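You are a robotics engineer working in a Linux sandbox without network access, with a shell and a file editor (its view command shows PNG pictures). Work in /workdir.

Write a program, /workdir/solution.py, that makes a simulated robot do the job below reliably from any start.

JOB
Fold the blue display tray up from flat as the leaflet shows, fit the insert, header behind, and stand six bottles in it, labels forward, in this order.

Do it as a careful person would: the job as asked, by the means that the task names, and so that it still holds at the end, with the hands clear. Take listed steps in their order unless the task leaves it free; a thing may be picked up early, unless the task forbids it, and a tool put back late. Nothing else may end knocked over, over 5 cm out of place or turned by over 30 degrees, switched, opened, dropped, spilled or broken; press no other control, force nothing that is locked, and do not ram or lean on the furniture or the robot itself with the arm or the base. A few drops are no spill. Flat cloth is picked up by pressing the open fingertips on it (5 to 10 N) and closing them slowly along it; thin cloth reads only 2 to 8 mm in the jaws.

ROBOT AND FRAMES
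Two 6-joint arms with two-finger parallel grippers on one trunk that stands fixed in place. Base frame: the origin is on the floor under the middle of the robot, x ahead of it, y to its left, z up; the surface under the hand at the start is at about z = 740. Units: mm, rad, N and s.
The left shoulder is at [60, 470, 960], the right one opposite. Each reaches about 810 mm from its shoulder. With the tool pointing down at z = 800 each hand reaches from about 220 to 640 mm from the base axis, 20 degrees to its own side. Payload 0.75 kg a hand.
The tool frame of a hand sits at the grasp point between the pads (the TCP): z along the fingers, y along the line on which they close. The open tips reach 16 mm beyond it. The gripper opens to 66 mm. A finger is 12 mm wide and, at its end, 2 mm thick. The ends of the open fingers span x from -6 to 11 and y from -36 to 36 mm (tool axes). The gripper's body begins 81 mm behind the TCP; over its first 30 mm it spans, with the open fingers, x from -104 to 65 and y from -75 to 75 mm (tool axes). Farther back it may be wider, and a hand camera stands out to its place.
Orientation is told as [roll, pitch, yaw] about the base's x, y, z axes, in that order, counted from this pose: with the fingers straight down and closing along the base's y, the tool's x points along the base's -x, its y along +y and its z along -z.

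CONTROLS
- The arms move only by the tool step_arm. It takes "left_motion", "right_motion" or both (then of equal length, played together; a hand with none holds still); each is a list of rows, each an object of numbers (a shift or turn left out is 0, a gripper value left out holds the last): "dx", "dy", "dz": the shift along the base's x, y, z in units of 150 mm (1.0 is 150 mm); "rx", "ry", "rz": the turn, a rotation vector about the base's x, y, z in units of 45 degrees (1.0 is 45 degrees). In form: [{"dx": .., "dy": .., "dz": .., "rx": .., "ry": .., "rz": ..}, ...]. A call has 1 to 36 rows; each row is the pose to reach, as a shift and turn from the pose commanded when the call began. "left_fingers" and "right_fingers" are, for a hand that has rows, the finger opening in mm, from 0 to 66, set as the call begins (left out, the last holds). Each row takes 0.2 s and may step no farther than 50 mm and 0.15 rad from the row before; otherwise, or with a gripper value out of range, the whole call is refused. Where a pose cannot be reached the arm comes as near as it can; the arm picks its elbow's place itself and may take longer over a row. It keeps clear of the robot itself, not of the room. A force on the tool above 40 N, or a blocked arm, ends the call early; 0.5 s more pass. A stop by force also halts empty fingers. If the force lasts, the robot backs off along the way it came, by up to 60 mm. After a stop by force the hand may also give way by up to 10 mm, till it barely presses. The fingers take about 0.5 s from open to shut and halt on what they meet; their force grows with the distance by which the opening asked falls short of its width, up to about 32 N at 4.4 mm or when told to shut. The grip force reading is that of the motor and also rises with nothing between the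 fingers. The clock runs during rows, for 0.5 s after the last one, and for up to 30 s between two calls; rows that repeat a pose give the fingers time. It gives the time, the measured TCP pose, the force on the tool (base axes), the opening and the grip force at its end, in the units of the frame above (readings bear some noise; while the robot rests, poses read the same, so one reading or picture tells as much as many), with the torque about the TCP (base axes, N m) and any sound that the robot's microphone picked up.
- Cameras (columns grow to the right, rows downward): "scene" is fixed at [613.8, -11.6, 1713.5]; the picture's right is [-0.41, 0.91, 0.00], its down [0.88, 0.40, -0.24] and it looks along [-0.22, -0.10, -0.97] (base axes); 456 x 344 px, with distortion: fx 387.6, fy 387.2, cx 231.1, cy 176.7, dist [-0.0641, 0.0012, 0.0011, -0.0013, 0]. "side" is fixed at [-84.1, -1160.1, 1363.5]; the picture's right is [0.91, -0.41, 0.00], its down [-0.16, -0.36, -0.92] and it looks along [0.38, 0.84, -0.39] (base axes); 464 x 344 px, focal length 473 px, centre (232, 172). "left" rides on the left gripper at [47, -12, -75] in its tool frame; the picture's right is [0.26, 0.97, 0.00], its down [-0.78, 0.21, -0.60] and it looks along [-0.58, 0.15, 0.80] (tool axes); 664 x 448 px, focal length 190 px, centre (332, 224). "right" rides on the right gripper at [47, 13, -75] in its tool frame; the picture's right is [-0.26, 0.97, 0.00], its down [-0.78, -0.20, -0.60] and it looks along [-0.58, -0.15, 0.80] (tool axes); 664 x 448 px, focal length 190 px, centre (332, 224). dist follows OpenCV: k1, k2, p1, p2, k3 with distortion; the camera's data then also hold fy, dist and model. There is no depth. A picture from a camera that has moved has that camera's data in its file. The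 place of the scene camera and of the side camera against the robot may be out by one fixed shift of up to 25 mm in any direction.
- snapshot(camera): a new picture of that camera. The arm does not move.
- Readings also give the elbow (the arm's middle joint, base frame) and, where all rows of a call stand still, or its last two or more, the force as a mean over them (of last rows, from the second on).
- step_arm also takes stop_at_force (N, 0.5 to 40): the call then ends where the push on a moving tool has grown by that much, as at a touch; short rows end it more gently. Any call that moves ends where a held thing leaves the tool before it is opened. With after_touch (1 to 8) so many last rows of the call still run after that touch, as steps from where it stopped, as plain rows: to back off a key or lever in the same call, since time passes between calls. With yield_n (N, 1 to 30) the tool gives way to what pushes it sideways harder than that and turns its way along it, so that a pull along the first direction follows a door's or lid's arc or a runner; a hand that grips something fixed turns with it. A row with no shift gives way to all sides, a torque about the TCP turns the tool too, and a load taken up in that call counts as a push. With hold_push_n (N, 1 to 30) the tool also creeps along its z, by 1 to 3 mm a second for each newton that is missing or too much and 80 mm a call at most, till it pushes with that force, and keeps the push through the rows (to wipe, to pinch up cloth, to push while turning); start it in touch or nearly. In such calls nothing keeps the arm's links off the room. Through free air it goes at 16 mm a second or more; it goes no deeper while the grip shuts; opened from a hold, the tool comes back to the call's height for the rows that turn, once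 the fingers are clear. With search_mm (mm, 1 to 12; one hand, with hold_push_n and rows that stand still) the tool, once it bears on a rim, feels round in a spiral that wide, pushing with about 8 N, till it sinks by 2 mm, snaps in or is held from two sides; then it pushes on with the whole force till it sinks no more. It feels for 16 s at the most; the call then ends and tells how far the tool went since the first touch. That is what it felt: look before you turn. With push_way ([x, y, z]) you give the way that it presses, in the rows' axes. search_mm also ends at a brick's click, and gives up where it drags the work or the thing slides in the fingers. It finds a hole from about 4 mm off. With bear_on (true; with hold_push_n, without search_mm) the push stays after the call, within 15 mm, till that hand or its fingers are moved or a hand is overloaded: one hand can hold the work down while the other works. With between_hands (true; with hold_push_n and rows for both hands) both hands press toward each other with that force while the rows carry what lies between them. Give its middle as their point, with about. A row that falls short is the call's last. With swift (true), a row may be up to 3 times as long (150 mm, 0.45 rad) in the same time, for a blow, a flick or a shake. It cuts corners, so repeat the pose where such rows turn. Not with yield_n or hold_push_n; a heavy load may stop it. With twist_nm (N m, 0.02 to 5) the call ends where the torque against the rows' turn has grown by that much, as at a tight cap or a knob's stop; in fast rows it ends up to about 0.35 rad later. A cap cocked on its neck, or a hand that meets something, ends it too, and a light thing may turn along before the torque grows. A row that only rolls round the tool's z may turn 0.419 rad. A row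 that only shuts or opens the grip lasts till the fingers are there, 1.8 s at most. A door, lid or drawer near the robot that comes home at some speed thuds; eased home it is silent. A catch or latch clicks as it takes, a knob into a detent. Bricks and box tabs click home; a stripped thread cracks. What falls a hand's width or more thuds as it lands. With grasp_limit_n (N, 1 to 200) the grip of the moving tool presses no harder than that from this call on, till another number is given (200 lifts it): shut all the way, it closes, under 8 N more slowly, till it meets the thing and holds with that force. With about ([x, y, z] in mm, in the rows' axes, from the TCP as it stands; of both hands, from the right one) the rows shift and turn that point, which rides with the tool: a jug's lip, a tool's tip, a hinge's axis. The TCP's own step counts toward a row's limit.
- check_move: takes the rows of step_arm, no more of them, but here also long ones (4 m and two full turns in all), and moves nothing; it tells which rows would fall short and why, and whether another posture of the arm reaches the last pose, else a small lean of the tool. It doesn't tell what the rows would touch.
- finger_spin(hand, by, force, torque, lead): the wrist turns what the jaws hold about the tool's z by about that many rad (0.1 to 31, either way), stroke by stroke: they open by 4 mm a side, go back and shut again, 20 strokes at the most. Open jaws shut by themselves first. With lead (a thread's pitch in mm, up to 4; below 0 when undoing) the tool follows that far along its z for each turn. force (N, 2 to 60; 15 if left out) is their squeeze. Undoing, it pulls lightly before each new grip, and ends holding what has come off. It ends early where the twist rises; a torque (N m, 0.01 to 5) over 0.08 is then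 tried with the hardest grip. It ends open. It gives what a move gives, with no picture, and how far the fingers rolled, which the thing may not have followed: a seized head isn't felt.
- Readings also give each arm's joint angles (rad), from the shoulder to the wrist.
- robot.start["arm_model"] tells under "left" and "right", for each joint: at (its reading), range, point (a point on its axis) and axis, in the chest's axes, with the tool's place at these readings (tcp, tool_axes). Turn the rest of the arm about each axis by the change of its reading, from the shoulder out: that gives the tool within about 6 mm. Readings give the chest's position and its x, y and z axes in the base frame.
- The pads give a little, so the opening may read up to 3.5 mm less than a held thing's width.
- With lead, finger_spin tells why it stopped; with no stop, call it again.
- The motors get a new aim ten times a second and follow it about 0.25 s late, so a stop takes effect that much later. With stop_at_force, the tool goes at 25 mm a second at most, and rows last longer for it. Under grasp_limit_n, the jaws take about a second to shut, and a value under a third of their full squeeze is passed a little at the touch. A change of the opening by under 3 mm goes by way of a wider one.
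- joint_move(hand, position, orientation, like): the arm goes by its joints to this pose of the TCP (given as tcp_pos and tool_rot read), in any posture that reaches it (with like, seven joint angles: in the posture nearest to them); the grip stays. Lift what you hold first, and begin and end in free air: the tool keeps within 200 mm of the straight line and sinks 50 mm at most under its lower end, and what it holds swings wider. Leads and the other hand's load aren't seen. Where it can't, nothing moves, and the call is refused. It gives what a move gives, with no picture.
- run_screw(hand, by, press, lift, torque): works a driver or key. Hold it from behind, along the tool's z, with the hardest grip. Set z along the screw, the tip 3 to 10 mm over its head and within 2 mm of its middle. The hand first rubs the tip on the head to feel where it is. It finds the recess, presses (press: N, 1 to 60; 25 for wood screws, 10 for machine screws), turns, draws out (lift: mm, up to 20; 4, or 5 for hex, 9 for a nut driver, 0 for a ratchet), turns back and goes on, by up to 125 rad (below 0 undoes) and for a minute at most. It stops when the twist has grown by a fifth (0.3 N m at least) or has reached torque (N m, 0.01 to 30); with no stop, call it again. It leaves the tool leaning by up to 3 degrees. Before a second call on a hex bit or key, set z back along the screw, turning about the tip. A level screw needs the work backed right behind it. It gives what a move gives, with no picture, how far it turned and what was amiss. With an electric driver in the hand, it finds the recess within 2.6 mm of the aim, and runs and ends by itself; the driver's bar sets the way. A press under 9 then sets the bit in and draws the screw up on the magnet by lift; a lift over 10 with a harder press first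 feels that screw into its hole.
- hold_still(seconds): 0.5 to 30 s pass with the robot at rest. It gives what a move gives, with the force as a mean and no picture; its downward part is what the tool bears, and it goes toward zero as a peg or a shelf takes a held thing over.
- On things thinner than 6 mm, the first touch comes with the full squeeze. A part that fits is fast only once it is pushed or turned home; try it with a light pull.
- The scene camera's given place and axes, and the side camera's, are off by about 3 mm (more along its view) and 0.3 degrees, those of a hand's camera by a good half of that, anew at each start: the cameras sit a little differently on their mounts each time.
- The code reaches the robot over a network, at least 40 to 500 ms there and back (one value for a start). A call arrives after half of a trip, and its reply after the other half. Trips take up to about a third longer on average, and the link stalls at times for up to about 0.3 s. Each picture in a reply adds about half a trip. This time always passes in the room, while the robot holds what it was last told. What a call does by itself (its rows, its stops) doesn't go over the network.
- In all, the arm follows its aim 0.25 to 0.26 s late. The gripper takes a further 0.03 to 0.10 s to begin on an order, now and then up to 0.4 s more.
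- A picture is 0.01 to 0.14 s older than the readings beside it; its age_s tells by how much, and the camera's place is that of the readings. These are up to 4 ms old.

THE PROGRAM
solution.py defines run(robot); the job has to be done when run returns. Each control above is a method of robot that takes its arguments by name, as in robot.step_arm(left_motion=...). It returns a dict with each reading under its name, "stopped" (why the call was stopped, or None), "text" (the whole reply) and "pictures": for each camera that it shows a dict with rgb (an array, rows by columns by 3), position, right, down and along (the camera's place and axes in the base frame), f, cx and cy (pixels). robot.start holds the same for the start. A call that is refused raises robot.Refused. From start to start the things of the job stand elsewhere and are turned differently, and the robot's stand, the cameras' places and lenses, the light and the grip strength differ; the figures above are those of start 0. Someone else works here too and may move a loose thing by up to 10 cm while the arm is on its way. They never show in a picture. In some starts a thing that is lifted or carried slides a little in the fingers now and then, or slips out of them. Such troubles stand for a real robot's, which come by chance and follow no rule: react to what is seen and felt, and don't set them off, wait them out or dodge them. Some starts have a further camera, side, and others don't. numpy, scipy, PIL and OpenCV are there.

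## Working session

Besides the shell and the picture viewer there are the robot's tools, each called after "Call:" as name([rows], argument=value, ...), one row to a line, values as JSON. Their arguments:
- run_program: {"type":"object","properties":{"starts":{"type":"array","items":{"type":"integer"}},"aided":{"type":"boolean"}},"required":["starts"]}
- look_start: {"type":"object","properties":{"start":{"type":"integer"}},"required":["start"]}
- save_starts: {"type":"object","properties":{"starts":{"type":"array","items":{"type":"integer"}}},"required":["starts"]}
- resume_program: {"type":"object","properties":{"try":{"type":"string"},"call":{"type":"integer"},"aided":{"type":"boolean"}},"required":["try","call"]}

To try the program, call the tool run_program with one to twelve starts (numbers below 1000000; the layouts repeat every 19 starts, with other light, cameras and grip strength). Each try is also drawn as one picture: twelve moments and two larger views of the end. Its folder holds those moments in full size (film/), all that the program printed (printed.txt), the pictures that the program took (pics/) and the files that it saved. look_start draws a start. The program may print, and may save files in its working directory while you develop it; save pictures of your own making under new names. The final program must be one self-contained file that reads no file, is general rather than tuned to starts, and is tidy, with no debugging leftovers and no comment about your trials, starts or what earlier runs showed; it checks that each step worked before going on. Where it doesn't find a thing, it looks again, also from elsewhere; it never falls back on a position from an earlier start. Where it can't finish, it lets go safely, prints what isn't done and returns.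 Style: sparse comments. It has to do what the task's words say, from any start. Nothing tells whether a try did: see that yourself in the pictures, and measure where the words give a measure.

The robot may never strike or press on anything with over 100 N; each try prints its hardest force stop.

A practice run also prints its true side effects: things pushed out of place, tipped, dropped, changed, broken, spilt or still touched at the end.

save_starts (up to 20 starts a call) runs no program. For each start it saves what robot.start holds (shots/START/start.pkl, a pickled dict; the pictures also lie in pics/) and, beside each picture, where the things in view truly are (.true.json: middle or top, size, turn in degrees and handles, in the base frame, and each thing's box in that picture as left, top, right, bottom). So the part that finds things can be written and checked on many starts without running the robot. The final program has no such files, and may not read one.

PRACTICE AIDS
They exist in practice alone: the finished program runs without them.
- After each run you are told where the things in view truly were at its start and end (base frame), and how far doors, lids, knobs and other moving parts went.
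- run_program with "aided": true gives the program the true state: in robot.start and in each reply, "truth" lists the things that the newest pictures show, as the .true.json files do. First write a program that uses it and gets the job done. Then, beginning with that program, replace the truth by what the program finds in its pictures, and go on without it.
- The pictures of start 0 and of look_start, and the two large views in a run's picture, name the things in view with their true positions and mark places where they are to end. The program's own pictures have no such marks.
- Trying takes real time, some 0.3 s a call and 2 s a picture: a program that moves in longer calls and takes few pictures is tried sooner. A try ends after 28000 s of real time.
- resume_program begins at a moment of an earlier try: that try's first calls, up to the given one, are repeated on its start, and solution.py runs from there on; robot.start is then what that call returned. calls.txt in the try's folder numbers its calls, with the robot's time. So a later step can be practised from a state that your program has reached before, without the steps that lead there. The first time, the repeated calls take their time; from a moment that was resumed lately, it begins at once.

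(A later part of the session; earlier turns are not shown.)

```bash
cd /workdir; ls; ls src dev; wc -l src/*.py dev/*.py; cat src/a_base.py src/b_cam.py src/c_hand.py
```

```text
dev
dry
geo.py
o
pics
runs
sheet
shots
solution.py
src
start0
summ.py
dev:
D3.pkl
__pycache__
an1.py
an10.py
an11.py
an12.py
an13.py
an14.py
an15.py
an16.py
an17.py
an18.py
an19.py
an2.py
an3.py
an4.py
an5.py
an6.py
an7.py
an8.py
an9.py
cal3.pkl
devlib.py
fold1.py
fold2.py
grip.pkl
kin.py
lib0.py
poses3.pkl
state_a.pkl
state_b.pkl
state_c.pkl
state_d.pkl
state_e.pkl
state_f.pkl
t1.py
util.py
vis0.py

src:
a_base.py
b_cam.py
c_hand.py
d2_model.py
d3_things.py
d_tray.py
e_rig.py
f_fold.py
g_bottles.py
h_insert.py
   128 src/a_base.py
   160 src/b_cam.py
   169 src/c_hand.py
   169 src/d2_model.py
   167 src/d3_things.py
    75 src/d_tray.py
    78 src/e_rig.py
   271 src/f_fold.py
   203 src/g_bottles.py
   117 src/h_insert.py
    14 dev/an1.py
    12 dev/an10.py
    38 dev/an11.py
    17 dev/an12.py
     5 dev/an13.py
    27 dev/an14.py
    19 dev/an15.py
    12 dev/an16.py
    12 dev/an17.py
     8 dev/an18.py
    15 dev/an19.py
    21 dev/an2.py
    24 dev/an3.py
    48 dev/an4.py
    22 dev/an5.py
    31 dev/an6.py
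    13 dev/an7.py
    17 dev/an8.py
    25 dev/an9.py
   169 dev/devlib.py
   135 dev/fold1.py
    85 dev/fold2.py
    31 dev/kin.py
    32 dev/lib0.py
    16 dev/t1.py
    15 dev/util.py
    56 dev/vis0.py
  2456 total
import copy
import functools

import numpy as np
import cv2
from scipy.ndimage import map_coordinates
from scipy.optimize import least_squares
from scipy.spatial.transform import Rotation

TABLE = 740.0
CARD = 1.6
UP = np.array([0.0, 0.0, 1.0])
DOWN = np.diag([-1.0, 1.0, -1.0])
rad = np.radians


class Failed(Exception):
    """A step did not work."""


def rx(a):
    c, s = np.cos(a), np.sin(a)
    return np.array([[1, 0, 0], [0, c, -s], [0, s, c]])


def ry(a):
    c, s = np.cos(a), np.sin(a)
    return np.array([[c, 0, s], [0, 1, 0], [-s, 0, c]])


def rz(a):
    c, s = np.cos(a), np.sin(a)
    return np.array([[c, -s, 0], [s, c, 0], [0, 0, 1]])


def expm(v):
    return cv2.Rodrigues(np.array(v, float))[0]


def logm(R):
    return Rotation.from_matrix(R).as_rotvec()


def vec(*v):
    return np.array(v, float)


def unit(v):
    return np.asarray(v, float) / np.linalg.norm(v)


def wrap(a):
    return (a + np.pi) % (2 * np.pi) - np.pi


def heading(R):
    return np.arctan2(R[1, 0], R[0, 0])


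def jacobian(f, x, steps):
    f0 = f(x)
    return f0, np.array([(f(x + d) - f0) / h for d, h in zip(np.diag(steps), steps)]).T


# ---------------------------------------------------------------- kinematics

SHOULDER = {"left": vec(60, 470, 960), "right": vec(60, -470, 960)}
UPPER, FORE, HAND = vec(60, 0, 300), 300.0, 199.8
Q_LOW = vec(-3.0, -1.75, 0.33, -2.95, -1.75, -2.95)
Q_HIGH = vec(3.0, 1.19, 3.0, 2.95, 2.12, 2.95)
TIP = vec(4.0, 0.0, 16.0)


def chain(side, q):
    """Elbow, wrist and tool rotation."""
    base = rz(q[0])
    elbow = SHOULDER[side] + base @ ry(q[1]) @ UPPER
    fore = base @ ry(q[1] + q[2])
    return elbow, elbow + fore[:, 2] * FORE, fore @ rz(q[3]) @ ry(q[4]) @ rz(q[5])


def forward(side, q):
    _, wrist, R = chain(side, q)
    return wrist + R[:, 2] * HAND, R


def inverse(side, p, R, near=None):
    w = p - R[:, 2] * HAND - SHOULDER[side]
    upper, bend = np.linalg.norm(UPPER), np.arctan2(UPPER[0], UPPER[2])
    e = np.arccos(np.clip((w @ w - upper ** 2 - FORE ** 2) / (2 * upper * FORE), -1, 1))
    q0 = np.arctan2(w[1], w[0])
    q1 = np.arctan2(np.hypot(w[0], w[1]), w[2]) - np.arctan2(FORE * np.sin(e), upper + FORE * np.cos(e)) - bend
    M = (rz(q0) @ ry(q1 + e + bend)).T @ R
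    q = vec(q0, q1, e + bend, np.arctan2(M[1, 2], M[0, 2]), np.arccos(np.clip(M[2, 2], -1, 1)),
            np.arctan2(M[2, 1], -M[2, 0]))
    if near is not None:
        other = vec(*q[:3], wrap(q[3] + np.pi), -q[4], wrap(q[5] + np.pi))
        if np.abs(other - near)[3:5].sum() < np.abs(q - near)[3:5].sum():
            return other
    return q


def in_range(q, margin=0.0):
    return bool(np.all(q > Q_LOW + margin) and np.all(q < Q_HIGH - margin))


def gravity(side, q):
    """Rough torques of the arm's own weight on shoulder, elbow, roll and pitch joints (N m)."""
    elbow, wrist, R = chain(side, q)
    across, fore = rz(q[0])[:, 1], (wrist - elbow) / FORE
    pitch = (rz(q[0]) @ ry(q[1] + q[2]) @ rz(q[3]))[:, 1]
    hand = wrist + R[:, 2] * 90
    arms = [0.4 * (elbow - SHOULDER[side]) + 0.9 * ((elbow + wrist) / 2 + hand - 2 * SHOULDER[side]),
            0.9 * ((wrist - elbow) / 2 + hand - elbow), 0.9 * (hand - wrist), 0.9 * (hand - wrist)]
    return vec(*[0.00981 * (a[0] * ax[1] - a[1] * ax[0]) for a, ax in zip(arms, (across, across, fore, pitch))])


# joint zeros, sag under the arm's weight, tool offset, base offset
CAL_SD = np.r_[[0.015] * 3, [0.05] * 3, [0.003, 0.004, 0.015, 0.015], [1.5] * 3, [0.02] * 3, [2.5] * 3, [0.004] * 3]


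def actual(side, q, cal):
    """Where the tool really is when the joints read q."""
    q = q + cal[:6]
    q[1:5] += cal[6:10] * gravity(side, q)
    p, R = forward(side, q)
    tilt = expm(cal[19:22])
    return SHOULDER[side] + tilt @ (p + R @ cal[10:13] - SHOULDER[side]) + cal[16:19], tilt @ R @ expm(cal[13:16])


# ---------------------------------------------------------------- cameras

def nominal_mount(side):
    s = 1 if side == "right" else -1
    u, _, v = np.linalg.svd(np.array([[-0.256 * s, 0.9667, 0], [-0.7755, -0.2055 * s, -0.597],
                                      [-0.5771, -0.1528 * s, 0.8023]]).T)
    return vec(47.2, 12.5 * s, -75), u @ v


def ramp(v, low, high):
    return np.clip((v - low) / (high - low), 0, 1)


def grid(xs, ys, step, z):
    x, y = np.meshgrid(np.arange(*xs, step), np.arange(*ys, step), indexing="ij")
    return np.stack([x, y, np.full(x.shape, z)], -1).astype(float)


def circle(radius, count, z=0.0):
    a = np.arange(count) * 2 * np.pi / count
    return np.c_[radius * np.cos(a), radius * np.sin(a), np.full(count, z)]


class View:
    """A picture with its camera's pose."""

    def __init__(self, pic, p=None, R=None):
        self.rgb = np.asarray(pic["rgb"])
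        self.f, self.c = vec(pic["f"], pic.get("fy", pic["f"])), vec(pic["cx"] - 0.5, pic["cy"] - 0.5)
        self.dist = pic.get("dist")
        self.p = np.array(pic["position"], float) if p is None else p
        self.R = np.column_stack([pic["right"], pic["down"], pic["along"]]) if R is None else R
        self.soft = cv2.GaussianBlur(self.rgb.astype(np.float32), (0, 0), 0.6)
        self.h, self.w = self.rgb.shape[:2]
        self.free = np.ones((self.h, self.w), np.float32)

    def project(self, X, p=None, R=None):
        Y = (X - (self.p if p is None else p)) @ (self.R if R is None else R)
        u = Y[..., :2] / np.maximum(Y[..., 2:], 1e-3)
        if self.dist is not None:
            r = np.minimum((u * u).sum(-1, keepdims=True), 2.0)
            u = u * (1 + r * (self.dist[0] + r * self.dist[1]))
        return u * self.f + self.c

    def rays(self, u):
        v = d = (np.asarray(u, float) - self.c) / self.f
        if self.dist is not None:
            for _ in range(4):
                r = (v * v).sum(-1, keepdims=True)
                v = d / (1 + r * (self.dist[0] + r * self.dist[1]))
        return np.concatenate([v, np.ones_like(v[..., :1])], -1) @ self.R.T

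    def on_plane(self, u, z):
        d = self.rays(u)
        return self.p + d * (z - self.p[2]) / np.minimum(d[..., 2:], -1e-6)

    def sample(self, image, u, order=1):
        u = np.clip(u, -10, 5000)
        if image.ndim == 3:
            return np.stack([self.sample(image[..., k], u, order) for k in range(image.shape[2])], -1)
        return map_coordinates(image, [u[..., 1], u[..., 0]], order=order, cval=0)

    def at(self, image, X):
        """The image's values at these points of the room; 0 where they are not in view."""
        u = np.round(self.project(X)).clip(-1, 5000).astype(int)
        seen = (u >= 0).all(-1) & (u < (self.w, self.h)).all(-1)
        return (image * self.free)[u[..., 1] * seen, u[..., 0] * seen] * seen

    def crop(self, X, margin):
        part, u = copy.copy(self), self.project(X)
        low = np.clip(u.min(0) - margin, 0, (self.w - 16, self.h - 16)).astype(int)
        high = np.clip(u.max(0) + margin, low + 16, (self.w, self.h)).astype(int)
        box = slice(low[1], high[1]), slice(low[0], high[0])
        part.rgb, part.soft, part.free, part.c = self.rgb[box], self.soft[box], self.free[box], self.c - low
        part.w, part.h, part.table = *(high - low), self.table
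        return part

    def table(self):
        """The colour of the bare table."""
        X = grid((280, 620), (-560, 520), 10, TABLE).reshape(-1, 3)
        colours = np.stack([self.at(self.soft[..., k], X) for k in range(3)], 1)
        colours = colours[(colours[:, 0] > 90) & (colours[:, 2] < 1.5 * colours[:, 0])]
        return np.median(colours, 0) if len(colours) > 20 else vec(170, 180, 200)

    def blueness(self):
        return (self.soft[..., 2] - self.soft[..., 0]) / (self.soft[..., 2] + self.soft[..., 0] + 20)

    def warmth(self):
        return (self.table[2] - self.table[0]) / (self.table[2] + self.table[0] + 20) - self.blueness()

    def greenness(self):
        r, g, b = np.moveaxis(self.soft / self.table, -1, 0)
        return ramp((g - np.maximum(r, b)) / (g + 0.1), 0.05, 0.22)


def peak(score, strength):
    """Sub-sample place of each row's best score."""
    k = np.clip(score.argmax(1), 1, score.shape[1] - 2)
    i = np.arange(len(k))
    a, b, c = strength[i, k - 1], strength[i, k], strength[i, k + 1]
    return k + np.clip(0.5 * (a - c) / np.minimum(a - 2 * b + c, -1e-3), -1, 1)


def robust_fit(residual, x, steps, prior_sd, scale, sd=1.0, rounds=4):
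    """Gauss-Newton with Cauchy weights and a prior at zero; gives x, residuals, information."""
    for _ in range(rounds):
        r, J = jacobian(residual, x, steps)
        w = 1 / (1 + (r / scale) ** 2) / sd ** 2
        info = J.T @ (J * w[:, None])
        x = x - np.linalg.solve(info + np.diag(prior_sd ** -2.0), J.T @ (w * r) + x / prior_sd ** 2)
    return x, residual(x), info


def fit_mount(pic, side, width):
    """The camera's place on its hand, from the outline of the fingers in its picture."""
    p0, R0 = nominal_mount(side)
    view = View(pic, p0, R0)
    corners = np.array([[9.2, 0, 16.15], [-1.05, 0, 16.15], [-25.2, 6.3, -55], [21, 25, -42]])
    kind = np.repeat([0, 1, 2], [4, 20, 14])
    part = np.r_[np.linspace(0.25, 0.75, 4), np.linspace(0.05, 0.75, 20), np.linspace(0.04, 0.6, 14)]
    a, b = corners[[0, 1, 0]][kind], corners[[1, 2, 3]][kind]
    X, T = a + (b - a) * part[:, None] + [0, width / 2, 0], (b - a) * 0.01
    X, T = np.vstack([X, X * [1, -1, 1]]), np.vstack([T, T * [1, -1, 1]])
    outward = np.r_[np.where(kind == 2, 1, -1), np.where(kind == 2, -1, 1)]
    x = np.zeros(6)

    def seen(x, X):
        return view.project(X, p0 + x[:3], expm(x[3:]) @ R0)

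    for reach in (12, 7, 3, 2):
        u = seen(x, X)
        t = seen(x, X + T) - u
        n = np.c_[t[:, 1], -t[:, 0]] * (outward / np.linalg.norm(t, axis=1))[:, None]
        s = np.arange(-reach - 3, reach + 3.1, 0.25)
        v = view.sample(view.soft[..., 2], u[:, None] + n[:, None] * s[:, None])
        rise = v[:, 14:-10] - v[:, 10:-14]
        score = rise * (v[:, :-24] < 0.62 * v[:, 24:])
        ok = score.max(1) > 8
        goal = u + n * (0.25 * peak(score, rise) - reach)[:, None]
        x, _, _ = robust_fit(lambda x: ((seen(x, X) - goal) * n).sum(1)[ok], x, [0.01] * 3 + [1e-5] * 3,
                             vec(2, 2, 2.5, 0.003, 0.003, 0.003), reach / 4, 0.6)
    return p0 + x[:3], expm(x[3:]) @ R0


def finger_mask(view, mount, width):
    """1 where the hand's own fingers do not cover the picture."""
    free = np.ones((view.h, view.w), np.uint8)
    tip = [[9.2, 0, 16.2], [-1.1, 0, 16.2]]
    bars = (tip + [[-25.5, 6.3, -55], [-25.5, 27, -55], [-17, 6, -55], [0, 0, 0]],
            tip + [[21, 25, -42], [22, 4, -42], [15, 4, -45], [0, 0, 0]],
            [[x, y, z] for y in (4.5, 26) for x, z in ((21, -41), (26.5, -46), (28, -53), (25, -64), (14, -48), (14, -64))],
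            [[x, y, z] for y in (5, 26) for x, z in ((-26, -54), (25, -59), (25, -80), (-5, -80), (-26, -66))])
    for bar in bars:
        for s in (1, -1):
            u = view.project((np.array(bar) + [0, width / 2, 0]) * [1, s, 1], *mount)
            cv2.fillConvexPoly(free, cv2.convexHull(np.clip(u, -3000, 3000).astype(np.int32)), 0)
    return cv2.erode(free, np.ones((5, 5), np.uint8)).astype(np.float32)


# ---------------------------------------------------------------- hands

PLAY = vec(3.6, 11.3, 7.6, 2, 1.5, 4) * 1e-3
SAG = vec(2.4, 2.5, 14, 7) * 1e-3
GIVE = vec(4, 4, 4, 8, 4, 8) * 1e-3
HULL = np.array([(4, y, 16) for y in (-35, 35)] + [(x, y, -77) for x in (-24, 24) for y in (-77, 77)]
                + [(x, y, z) for x, z in ((66, -72), (-120, -97)) for y in (-26, 26)], float)


def pieces(a, b, step, turn):
    return int(np.ceil(max(1, np.linalg.norm(b[0] - a[0]) / step, np.linalg.norm(logm(b[1] @ a[1].T)) / turn)))


def between(a, b, n):
    spin = logm(b[1] @ a[1].T)
    return [(a[0] + (b[0] - a[0]) * k / n, expm(spin * k / n) @ a[1]) for k in range(1, n + 1)]


class Hand:
    """One arm. Poses are true poses; friction and sag in the joints are made up for."""

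    def __init__(self, robot, side):
        self.robot, self.side = robot, side
        self.sign = 1 if side == "right" else -1
        self.cal = np.zeros(len(CAL_SD))
        self.q = None
        self.read(robot.start)
        p, R = forward(side, self.q - np.r_[0, SAG * gravity(side, self.q), 0])
        self.command, self.goal = (p, DOWN if np.linalg.norm(logm(R @ DOWN.T)) < 0.04 else R), self.q.copy()
        self.way = np.zeros(6)
        self.push, self.contact, self.loading = np.zeros(3), TIP, False
        self.mount = fit_mount(robot.start["pictures"][side], side, self.width)

    def read(self, reply):
        side = self.side
        joints = np.array(reply[side + "_joint angles"])[[0, 1, 3, 4, 5, 6]] * [self.sign, 1, 1, self.sign, 1, self.sign]
        R = Rotation.from_euler("xyz", reply[side + "_tool_rot"]).as_matrix() @ DOWN
        self.q = inverse(side, np.array(reply[side + "_tcp_pos"]), R, joints)
        self.width, self.grip = reply[side + "_width"], reply[side + "_finger_force"]
        self.force = np.array(reply[side + "_ft_force"])

    def pose(self):
        return actual(self.side, self.q, self.cal)

    def aim(self):
        return actual(self.side, self.goal, self.cal)

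    def point(self, offset=TIP):
        p, R = self.pose()
        return p + R @ offset

    def joints(self, p, R, near=None):
        """The joint readings at which the tool is truly at this pose."""
        q = inverse(self.side, p, R, near)
        for _ in range(4):
            (pr, Rr), (pa, Ra) = forward(self.side, q), actual(self.side, q, self.cal)
            q = inverse(self.side, pr + p - pa, R @ Ra.T @ Rr, q)
        return q

    def room(self, *poses):
        """How far the joints stay from their limits, and the wrist from being straight, in all these poses."""
        Q = np.array([self.joints(*pose) for pose in poses])
        return min((Q - Q_LOW).min(), (Q_HIGH - Q).min(), Q[:, 4].min() - 0.2, 1.9 - abs(Q[:, 3]).max())

    def plan(self, poses, step=30.0, turn=0.12):
        """Joint goals along straight lines through the poses."""
        last, goals = self.aim(), [self.goal]
        for pose in poses:
            for p, R in between(last, pose, pieces(last, pose, step, turn)):
                goals.append(self.joints(p, R, goals[-1]))
                if not in_range(goals[-1], -0.03):
                    raise Failed(f"the {self.side} arm cannot reach {np.round(p)}")
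            last = pose
        return goals[1:]

    def route(self, p, R, clear=0.0, load=()):
        """Poses on a way up, across and down; across, no part of the hand or its load is lower than clear."""
        hull = np.vstack([HULL, *load])

        def raised(p, R):
            return p + UP * max(TABLE + clear - (p[2] + hull @ R[2]).min(), 0), R

        first, last = raised(*self.aim()), raised(p, R)
        q0, q1 = self.joints(*first, self.goal), self.joints(*last)
        w0, w1 = chain(self.side, q0)[1], chain(self.side, q1)[1]
        n, poses = int(max(abs(q1 - q0)[3:].max() / 0.3, np.linalg.norm(w1 - w0) / 90)) + 1, [first]
        for t in np.arange(1, n) / n:
            q = inverse(self.side, w0 + (w1 - w0) * t - UP * HAND, DOWN)
            q[3:] = (q0 + (q1 - q0) * t)[3:]
            poses.append(raised(*actual(self.side, q, self.cal)))
        return poses + [last, (p, R)]

    def torques(self, q):
        """What the joints must add (N m) for the hand to push with the force wanted."""
        def work(q):
            p, R = forward(self.side, q)
            return (p + R @ self.contact) @ self.push / 1000
        return jacobian(work, q, np.full(6, 1e-5))[1] if self.push.any() else np.zeros(6)

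    def bear(self, force=(0, 0, 0), contact=None):
        """From the next move on, this point of the hand pushes with that force."""
        self.push, self.contact = np.array(force, float), self.contact if contact is None else contact
        self.loading = self.push.any()

    def lead(self, q):
        """The command for a joint goal; each joint is led by its sag and by its friction's dead band."""
        torque = self.torques(q)
        if self.loading:
            loaded = np.minimum(abs(torque) / 0.5, 1)
            self.way = self.way * (1 - loaded) + np.sign(torque) * loaded
        else:
            self.way = np.clip(self.way + (q - self.goal) / 0.001, -1, 1)
        self.goal, self.loading = q, False
        led = q + self.way * PLAY + torque * GIVE
        led[1:5] -= SAG * gravity(self.side, q)
        return forward(self.side, np.clip(led, Q_LOW, Q_HIGH))

    def rows(self, commands):
        (p0, R0), self.command = self.command, commands[-1]
        values = [[*(p - p0) / 150, *logm(R @ R0.T) / (np.pi / 4)] for p, R in commands]
        return [dict(zip(("dx", "dy", "dz", "rx", "ry", "rz"), map(float, v))) for v in values]

    def learn(self, focus=TIP):
        """Takes what the hand, at rest in free air, still lacks of its goal as an error of the command."""
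        (p, R), (p1, R1) = self.aim(), self.pose()
        if np.linalg.norm(logm(R @ R1.T)) < 0.02:
            p1, R1 = p1 + (R1 - R) @ focus, R
        if np.linalg.norm(p1 - p) < 30:
            self.command = self.command[0] + p1 - p, R1 @ R.T @ self.command[1]
            self.goal = self.joints(p1, R1, self.goal)

    def resync(self):
        """After a stop the command is the measured pose."""
        self.command, self.goal, self.way = forward(self.side, self.q), self.q.copy(), np.zeros(6)
        self.bear()

    def lag(self):
        """How far the fingertips stand above their goal."""
        p, R = self.aim()
        return (self.point() - p - R @ TIP)[2]

    def bearing(self, p):
        """The heading from the shoulder to a point."""
        return np.arctan2(*(p - SHOULDER[self.side])[1::-1])

    def glide(self, first, last, pivot):
        """The room and the poses of the best level way: the pivot goes straight, the hand turns about the upright."""
        a, b = (p + R @ pivot for p, R in (first, last))
        turn, ways = heading(last[1] @ first[1].T), []
        for spin in (turn, turn - 2 * np.pi * np.sign(turn + 1e-9)):
            turned = [(t, rz(spin * ramp(t, 0.15, 0.9)) @ first[1]) for t in np.linspace(0, 1, 5 + int(abs(spin) / 0.3))]
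            poses = [(a + (b - a) * t - R @ pivot, R) for t, R in turned[:-1]] + [last]
            jump = abs(np.diff([self.joints(*pose)[5] for pose in poses])).max()
            ways.append((self.room(*poses) - (jump > 2) - 0.001 * abs(spin), poses))
            if ways[0][0] > 0.05:
                break
        return max(ways, key=lambda way: way[0])

    def look(self):
        pic = self.robot.snapshot(camera=self.side)["pictures"][self.side]
        view = View(pic, *self.camera(self.q, self.cal))
        view.hand, view.q, view.free = self, self.q.copy(), finger_mask(view, self.mount, self.width)
        return view

    def camera(self, q, cal):
        p, R = actual(self.side, q, cal)
        return p + R @ self.mount[0], R @ self.mount[1]
```

```bash
cd /workdir; cat src/d2_model.py src/d_tray.py src/e_rig.py
```

```text
# ---------------------------------------------------------------- the tray as a hinged model

WALL, END = 58.45, 90.7
WALL_HEIGHT = 47.55
EAR, TOP, INNER, END_EDGE = 88.6, 138.0, 142.8, 189.1
ENDS = {1: "right", -1: "left"}
SIDES = {1: "back", -1: "front"}


def tray_panels():
    """Each panel's flat outline, which of its edges are cut, and its creases (name, point, axis) down to the floor."""
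    panels = [([(END, WALL), (-END, WALL), (-END, -WALL), (END, -WALL)], "0000", (1, 1), [])]
    for s, side in SIDES.items():
        wall = [(side, (0, WALL * s), (s, 0, 0))]
        panels.append(([(89.4, WALL), (89.4, 106), (-89.4, 106), (-89.4, WALL)], "0100", (1, s), wall))
        for e, end in ENDS.items():
            outline = [(EAR, 61.1), (139.5, 61.1), (143.5, 65.2), (143.5, 88.5), (118.3, 102.55), (EAR, 104.5)]
            panels.append((outline, "111110", (e, s), [(f"{end} {side} ear", (EAR * e, 0), (0, -e, 0))] + wall))
    for e, end in ENDS.items():
        outer, top, inner = ((f"{end} {name}", (x * e, 0), (0, -e, 0)) for name, x in (("outer", END), ("top", TOP), ("inner", INNER)))
        panels += [([(END, -59.7), (TOP, -59.7), (TOP, 59.7), (END, 59.7)], "1010", (e, 1), [outer]),
                   ([(TOP, -57), (INNER, -57), (INNER, 57), (TOP, 57)], "1010", (e, 1), [top, outer]),
                   ([(INNER, -56.7), (END_EDGE, -53.6), (END_EDGE, 53.6), (INNER, 56.7)], "1110", (e, 1), [inner, top, outer])]
        panels += [([(END_EDGE, 21), (191, 21.5), (191, 41.5), (END_EDGE, 42)], "1110", (e, s), [inner, top, outer]) for s in SIDES]
    return [(np.c_[np.array(o) * flip, np.full(len(o), CARD / 2)], cut, creases) for o, cut, flip, creases in panels]


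PANELS = tray_panels()
SLOTS = [np.array([(85, 19, CARD), (88.4, 19, CARD), (88.4, 43.6, CARD), (85, 43.6, CARD)]) * (e, s, 1) for e in ENDS for s in SIDES]
CREASES = sorted({c[0] for panel in PANELS for c in panel[2]})


class Frame:
    """A place and heading on the table."""

    def __init__(self, x, y, yaw):
        self.origin, self.yaw, self.R = vec(x, y, TABLE), yaw, rz(yaw)

    def at(self, *point):
        return self.origin + self.R @ vec(*point)

    def local(self, p):
        return (p - self.origin) @ self.R


def frame(state):
    return Frame(state["x"], state["y"], state["yaw"])


def flat_tray(x, y, yaw):
    return dict(x=x, y=y, yaw=yaw, **dict.fromkeys(CREASES, 0.0))


def tray_faces(state, eye):
    """Polygons in the base frame that face the eye, in drawing order, each with 1 for blue or 0 for bare."""
    place = frame(state)
    eye, faces, edges = place.local(eye), [], []
    for P, cut, creases in PANELS:
        normal = UP
        for name, point, axis in creases:
            R, point = expm(vec(*axis) * state[name]), vec(*point, CARD / 2)
            P, normal = (P - point) @ R.T + point, R @ normal
        half = normal * np.sign((eye - P[0]) @ normal) * CARD / 2
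        faces.append((P + half, 1))
        if not creases:
            faces += [(slot, 0) for slot in SLOTS]
        for a, b, is_cut in zip(P, np.roll(P, -1, 0), cut):
            out = a - P.mean(0)
            if is_cut == "1" and (out - (b - a) * (out @ (b - a)) / ((b - a) @ (b - a))) @ (eye - a) > 0:
                edges.append((np.array([a + half, b + half, b - half, a - half]), 0))
    return [(P @ place.R.T + place.origin, value) for P, value in faces + edges]


def draw(view, polygons, scale):
    """Paints convex polygons as the view would see them, at a fraction of its size."""
    fine = 3 * scale
    image = np.zeros((int(view.h * scale) * 3, int(view.w * scale) * 3), np.uint8)
    for P, value in polygons:
        depth = (P - view.p) @ view.R[:, 2] - 15
        if depth.max() <= 0:
            continue
        if depth.min() < 0:
            kept = []
            for a, b, da, db in zip(P, np.roll(P, -1, 0), depth, np.roll(depth, -1)):
                kept += [a] * int(da >= 0) + [a + (b - a) * da / (da - db + 1e-12)] * int(da * db < 0)
            P = np.array(kept)
        u = (view.project(P) + 0.5) * fine - 0.5
        cv2.fillConvexPoly(image, cv2.convexHull(np.round(u * 16).astype(np.int32)), int(255 * value), cv2.LINE_8, 4)
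    return cv2.resize(image, None, fx=1 / 3, fy=1 / 3, interpolation=cv2.INTER_AREA).astype(np.float32) / 255


def shrink(image, scale):
    h, w = image.shape[:2]
    k = round(1 / scale)
    return cv2.resize(image[:h // k * k, :w // k * k], (w // k, h // k), interpolation=cv2.INTER_AREA)


def disc(radius):
    return cv2.getStructuringElement(cv2.MORPH_ELLIPSE, (2 * radius + 1, 2 * radius + 1))


def blue_card(view):
    """How much of each pixel is blue card, and whether the pixel tells anything."""
    blue, bright = view.blueness(), view.soft[..., 2]
    solid = cv2.morphologyEx(((blue > 0.24) & (bright > 60) & (view.free > 0)).astype(np.uint8), cv2.MORPH_OPEN, disc(2))
    count, labels, stats, _ = cv2.connectedComponentsWithStats(cv2.dilate(solid, disc(4)))
    if count < 2:
        raise Failed("no blue card in view")
    sizes = stats[:, 4] * (np.arange(count) > 0)
    near = (sizes > 0.15 * sizes.max())[labels]
    high = np.median(blue[near & (solid > 0)])
    low = np.median(blue[(blue < 0.2) & (bright > 90)])
    share = np.clip(0.5 + (blue - low - 0.42 * (high - low)) / (0.7 * (high - low)), 0, 1)
    dark = (bright < 0.62 * np.median(bright[near & (solid > 0)])) & (share < 0.7)
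    dark = cv2.dilate(cv2.morphologyEx(dark.astype(np.uint8), cv2.MORPH_OPEN, disc(2)), disc(3))
    return share * near, view.free * (1 - dark) * (near | (share < 0.5))


class Match:
    """Fits named values of a model so that its drawing agrees with what the views show."""

    def __init__(self, views, shown, faces):
        self.views, self.faces = views, faces
        self.shown = [shown(view) for view in views]
        self.small = {}

    def residual(self, state, scale):
        if scale not in self.small:
            self.small[scale] = [(shrink(a.astype(np.float32), scale), shrink(b.astype(np.float32), scale) ** 4) for a, b in self.shown]
        return np.concatenate([cv2.GaussianBlur((draw(view, self.faces(state, view.p), scale) - seen) * weight, (0, 0), 0.8).ravel()
                               for view, (seen, weight) in zip(self.views, self.small[scale])])

    def cost(self, state, scale):
        r = self.residual(state, scale)
        return float(r @ r) / scale ** 2

    def scan(self, state, name, values, scale=0.5):
        return min((dict(state, **{name: v}) for v in values), key=lambda s: self.cost(s, scale))

    def refine(self, state, names, scales=(0.125, 0.25, 0.5, 1), rounds=5):
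        units = vec(*[1 if name in ("x", "y", "z") else 0.008 if name == "yaw" else 0.02 for name in names])
        for scale in scales:
            steps = units * 0.3 / scale

            def moved(d):
                return dict(state, **{name: state[name] + v for name, v in zip(names, d * steps)})

            for _ in range(rounds):
                r = self.residual(state, scale)
                J = np.array([self.residual(moved(d), scale) - r for d in np.eye(len(names))])
                used = abs(J).sum(0) > 0
                J = J[:, used]
                d = -np.linalg.solve(J @ J.T + np.eye(len(names)) * 0.05, J @ r[used])
                tries = [(float(r @ r) / scale ** 2, 0)] + [(self.cost(moved(d * k), scale), k) for k in (1, 2.5)]
                if min(tries)[1] == 2.5:
                    tries.append((self.cost(moved(d * 7), scale), 7))
                d = d * min(tries)[1]
                state = moved(d)
                if abs(d).max() < 0.3:
                    break
        return state

    def misfit(self, state):
        """Area that disagrees, as a share of the model's area in view."""
        area = sum((draw(view, self.faces(state, view.p), 0.5) * shrink(weight.astype(np.float32), 0.5)).sum()
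                   for view, (_, weight) in zip(self.views, self.shown))
        return self.cost(state, 0.5) / (4 * area + 1)


# ---------------------------------------------------------------- the flat blank

BLANK_EDGES = [((0, 106), (88, 106)), ((90, 104.4), (118.3, 102.55)), ((118.3, 102.55), (143.5, 88.5)),
               ((143.5, 88.5), (143.5, 65.2)), ((141, 56.7), (189.1, 53.6)), ((189.1, 53.6), (189.1, 43)),
               ((189.1, 20), (189.1, 0))]


def blank_outline(step=4.0):
    points, normals = [], []
    for a, b in np.array(BLANK_EDGES, float):
        t = unit(b - a)
        for s in np.arange(2, np.linalg.norm(b - a) - 1.5, step):
            for flip in ((1, 1), (1, -1), (-1, 1), (-1, -1)):
                points.append([*(a + t * s) * flip, CARD])
                normals.append([*vec(-t[1], t[0]) * flip, 0])
    return np.array(points), np.array(normals)


def blue_edges(view, X, N, T, reach, p=None, R=None):
    """Where blue card ends near the points X, searching along N: pixels, their normals, which were found."""
    u = view.project(X, p, R)
    t = view.project(X + T * 0.5, p, R) - u
    n = np.c_[t[:, 1], -t[:, 0]] / (np.linalg.norm(t, axis=1)[:, None] + 1e-9)
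    n *= np.sign(((view.project(X + N * 0.5, p, R) - u) * n).sum(1))[:, None]
    line = u[:, None] + n[:, None] * np.arange(-reach - 3, reach + 3.1, 0.5)[:, None]
    blue, red, free = (view.sample(i, line) for i in (view.blueness(), view.soft[..., 0], view.free))
    rise = red[:, 7:-5] - red[:, 5:-7]
    score = rise * ((blue[:, :-12] > 0.2) & (blue[:, 12:] < blue[:, :-12] - 0.12) & (red[:, 12:] > 60)
                    & (free[:, :-12] > 0.9) & (free[:, 12:] > 0.9))
    return u + n * (0.5 * peak(score, rise) - reach)[:, None], n, score.max(1) > 6


def sight_blank(view, pose, reaches=(30, 20, 12, 8, 5, 4, 3, 3)):
    """The camera's pose in the frame of the flat blank, with its information matrix and the share of edge found."""
    X, N = blank_outline()
    T, spin = np.cross(N, UP), rz(pose[2])
    p, R = spin.T @ (view.p - [*pose[:2], TABLE]), spin.T @ view.R
    x = np.zeros(6)
    for reach in reaches:
        pc, Rc = p + x[:3], expm(x[3:]) @ R
        P = X - np.outer(((pc - X) * N).sum(1) > 0, [0, 0, 0.9])
        goal, n, ok = blue_edges(view, P, N, T, reach, pc, Rc)
        ok &= (P - pc) @ Rc[:, 2] > 20
        if ok.sum() < 30:
            return None
        x, r, info = robust_fit(lambda x: ((view.project(P[ok], p + x[:3], expm(x[3:]) @ R) - goal[ok]) * n[ok]).sum(1),
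                                x, [0.01] * 3 + [1e-5] * 3, vec(25, 25, 25, 0.12, 0.12, 0.12), reach / 5, 1.0)
    shown = (view.sample(view.free, view.project(X, pc, Rc)) > 0.9) & ((X - pc) @ Rc[:, 2] > 20)
    return p + x[:3], expm(x[3:]) @ R, info, (abs(r) < 1).sum() / max(shown.sum(), 1)


def calibrate(hands, sightings, poses):
    """Fits both arms' errors and the blank's poses to all sightings (view, index of the pose, result)."""
    n = len(CAL_SD)
    floor = np.diag(np.r_[[0.3] * 3, [0.0012] * 3] ** 2)
    weights = [np.linalg.cholesky(np.linalg.inv(np.linalg.inv(s[2] + np.eye(6) * 1e-4) + floor)).T for _, _, s in sightings]

    def residual(x):
        out = [x[:2 * n] / np.tile(CAL_SD, 2), (x[2 * n:] - np.ravel(poses)) / 100]
        for (view, k, (ps, Rs, _, _)), W in zip(sightings, weights):
            i = hands.index(view.hand)
            p, R = view.hand.camera(view.q, x[i * n:i * n + n])
            pose = x[2 * n + 3 * k:]
            spin = rz(pose[2])
            out.append(W @ np.r_[spin.T @ (p - [*pose[:2], TABLE]) - ps, logm(spin.T @ R @ Rs.T)])
        return np.concatenate(out)

    x = np.r_[hands[0].cal, hands[1].cal, np.ravel(poses)]
    for _ in range(3):
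        r, J = jacobian(residual, x, np.full(len(x), 1e-5))
        x = x - np.linalg.lstsq(J, r, rcond=None)[0]
    hands[0].cal, hands[1].cal = x[:n], x[n:2 * n]
    return list(x[2 * n:].reshape(-1, 3)), residual(x)[2 * n + 3 * len(poses):].reshape(-1, 6)


# ---------------------------------------------------------------- moving

def tool(yaw=0.0, lean=0.0, toward=None):
    """Fingers down and closing along yaw + 90 degrees, then leaned so that they point toward a heading."""
    toward = yaw if toward is None else toward
    return expm(lean * vec(np.sin(toward), -np.cos(toward), 0)) @ rz(yaw) @ DOWN


def tool_yaw(R):
    return np.arctan2(-R[0, 1], R[1, 1])


def above(pose, height):
    return pose[0] + UP * height, pose[1]


class Rig:
    def __init__(self, robot):
        self.robot = robot
        self.left, self.right = self.hands = [Hand(robot, "left"), Hand(robot, "right")]
        self.clicks = 0

    def move(self, hand, *poses, fingers=None, step=30.0, turn=0.11, rest=1, learn=False, **options):
        """Moves a hand along straight lines through the poses."""
        goals, commands = hand.plan(poses, step, turn), [hand.command]
        for goal in goals + goals[-1:] * rest:
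            command = hand.lead(goal)
            commands += between(commands[-1], command, pieces(commands[-1], command, 48, 0.14))
        if fingers is not None:
            options[hand.side + "_fingers"] = float(fingers)
        for first in range(1, len(commands), 36):
            reply = self.robot.step_arm(**{hand.side + "_motion": hand.rows(commands[first:first + 36])}, **options)
            self.clicks += str(reply.get("heard")).count("click")
            for each in self.hands:
                each.read(reply)
                if reply["stopped"]:
                    each.resync()
            if reply["stopped"]:
                raise Failed(reply["stopped"])
            if "out of reach" in reply["text"]:
                hand.resync()
                raise Failed(f"the {hand.side} arm fell short")
        if learn:
            hand.learn()

    def travel(self, hand, p, R, clear=0.0, load=(), **options):
        self.move(hand, *hand.route(p, R, clear, load), step=42, turn=0.13, learn=True, **options)

    def place(self, hand, p, R, tolerance=1.0, focus=TIP, **options):
        """Goes to a pose in free air and corrects till it is there."""
        self.move(hand, (p, R), **options)
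        for _ in range(4):
            hand.learn(focus)
            if np.linalg.norm(hand.point(focus) - p - R @ focus) < tolerance:
                break
            self.move(hand, (p, R), rest=0)

    def home(self, hand):
        self.travel(hand, vec(250, -560 * hand.sign, TABLE + 230), DOWN, 150, fingers=66, grasp_limit_n=200)

    def gaze(self, hand, target, distance, yaw=None, lean=0.0, toward=0.0, clear=140.0):
        """Takes a picture of a point; the hand leans outward as far as it needs to."""
        out = hand.bearing(target)
        yaw = out if yaw is None else yaw
        for more in np.arange(0, 1.1, 0.08):
            R = tool(0, more, out) @ DOWN @ tool(yaw, lean, toward)
            ray = R @ unit([-0.12, 0, 1])
            p = target - ray * distance - R @ hand.mount[0]
            p += ray * min((p[2] + HULL @ R[2]).min() - TABLE - clear, 0) / -ray[2]
            if hand.room((p, R)) > 0.06:
                self.travel(hand, p, R, clear, fingers=66, grasp_limit_n=200, rest=2)
                return hand.look()
        raise Failed(f"the {hand.side} hand cannot look at {np.round(target)}")

    def scene(self):
        return View(self.robot.snapshot(camera="scene")["pictures"]["scene"])
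```

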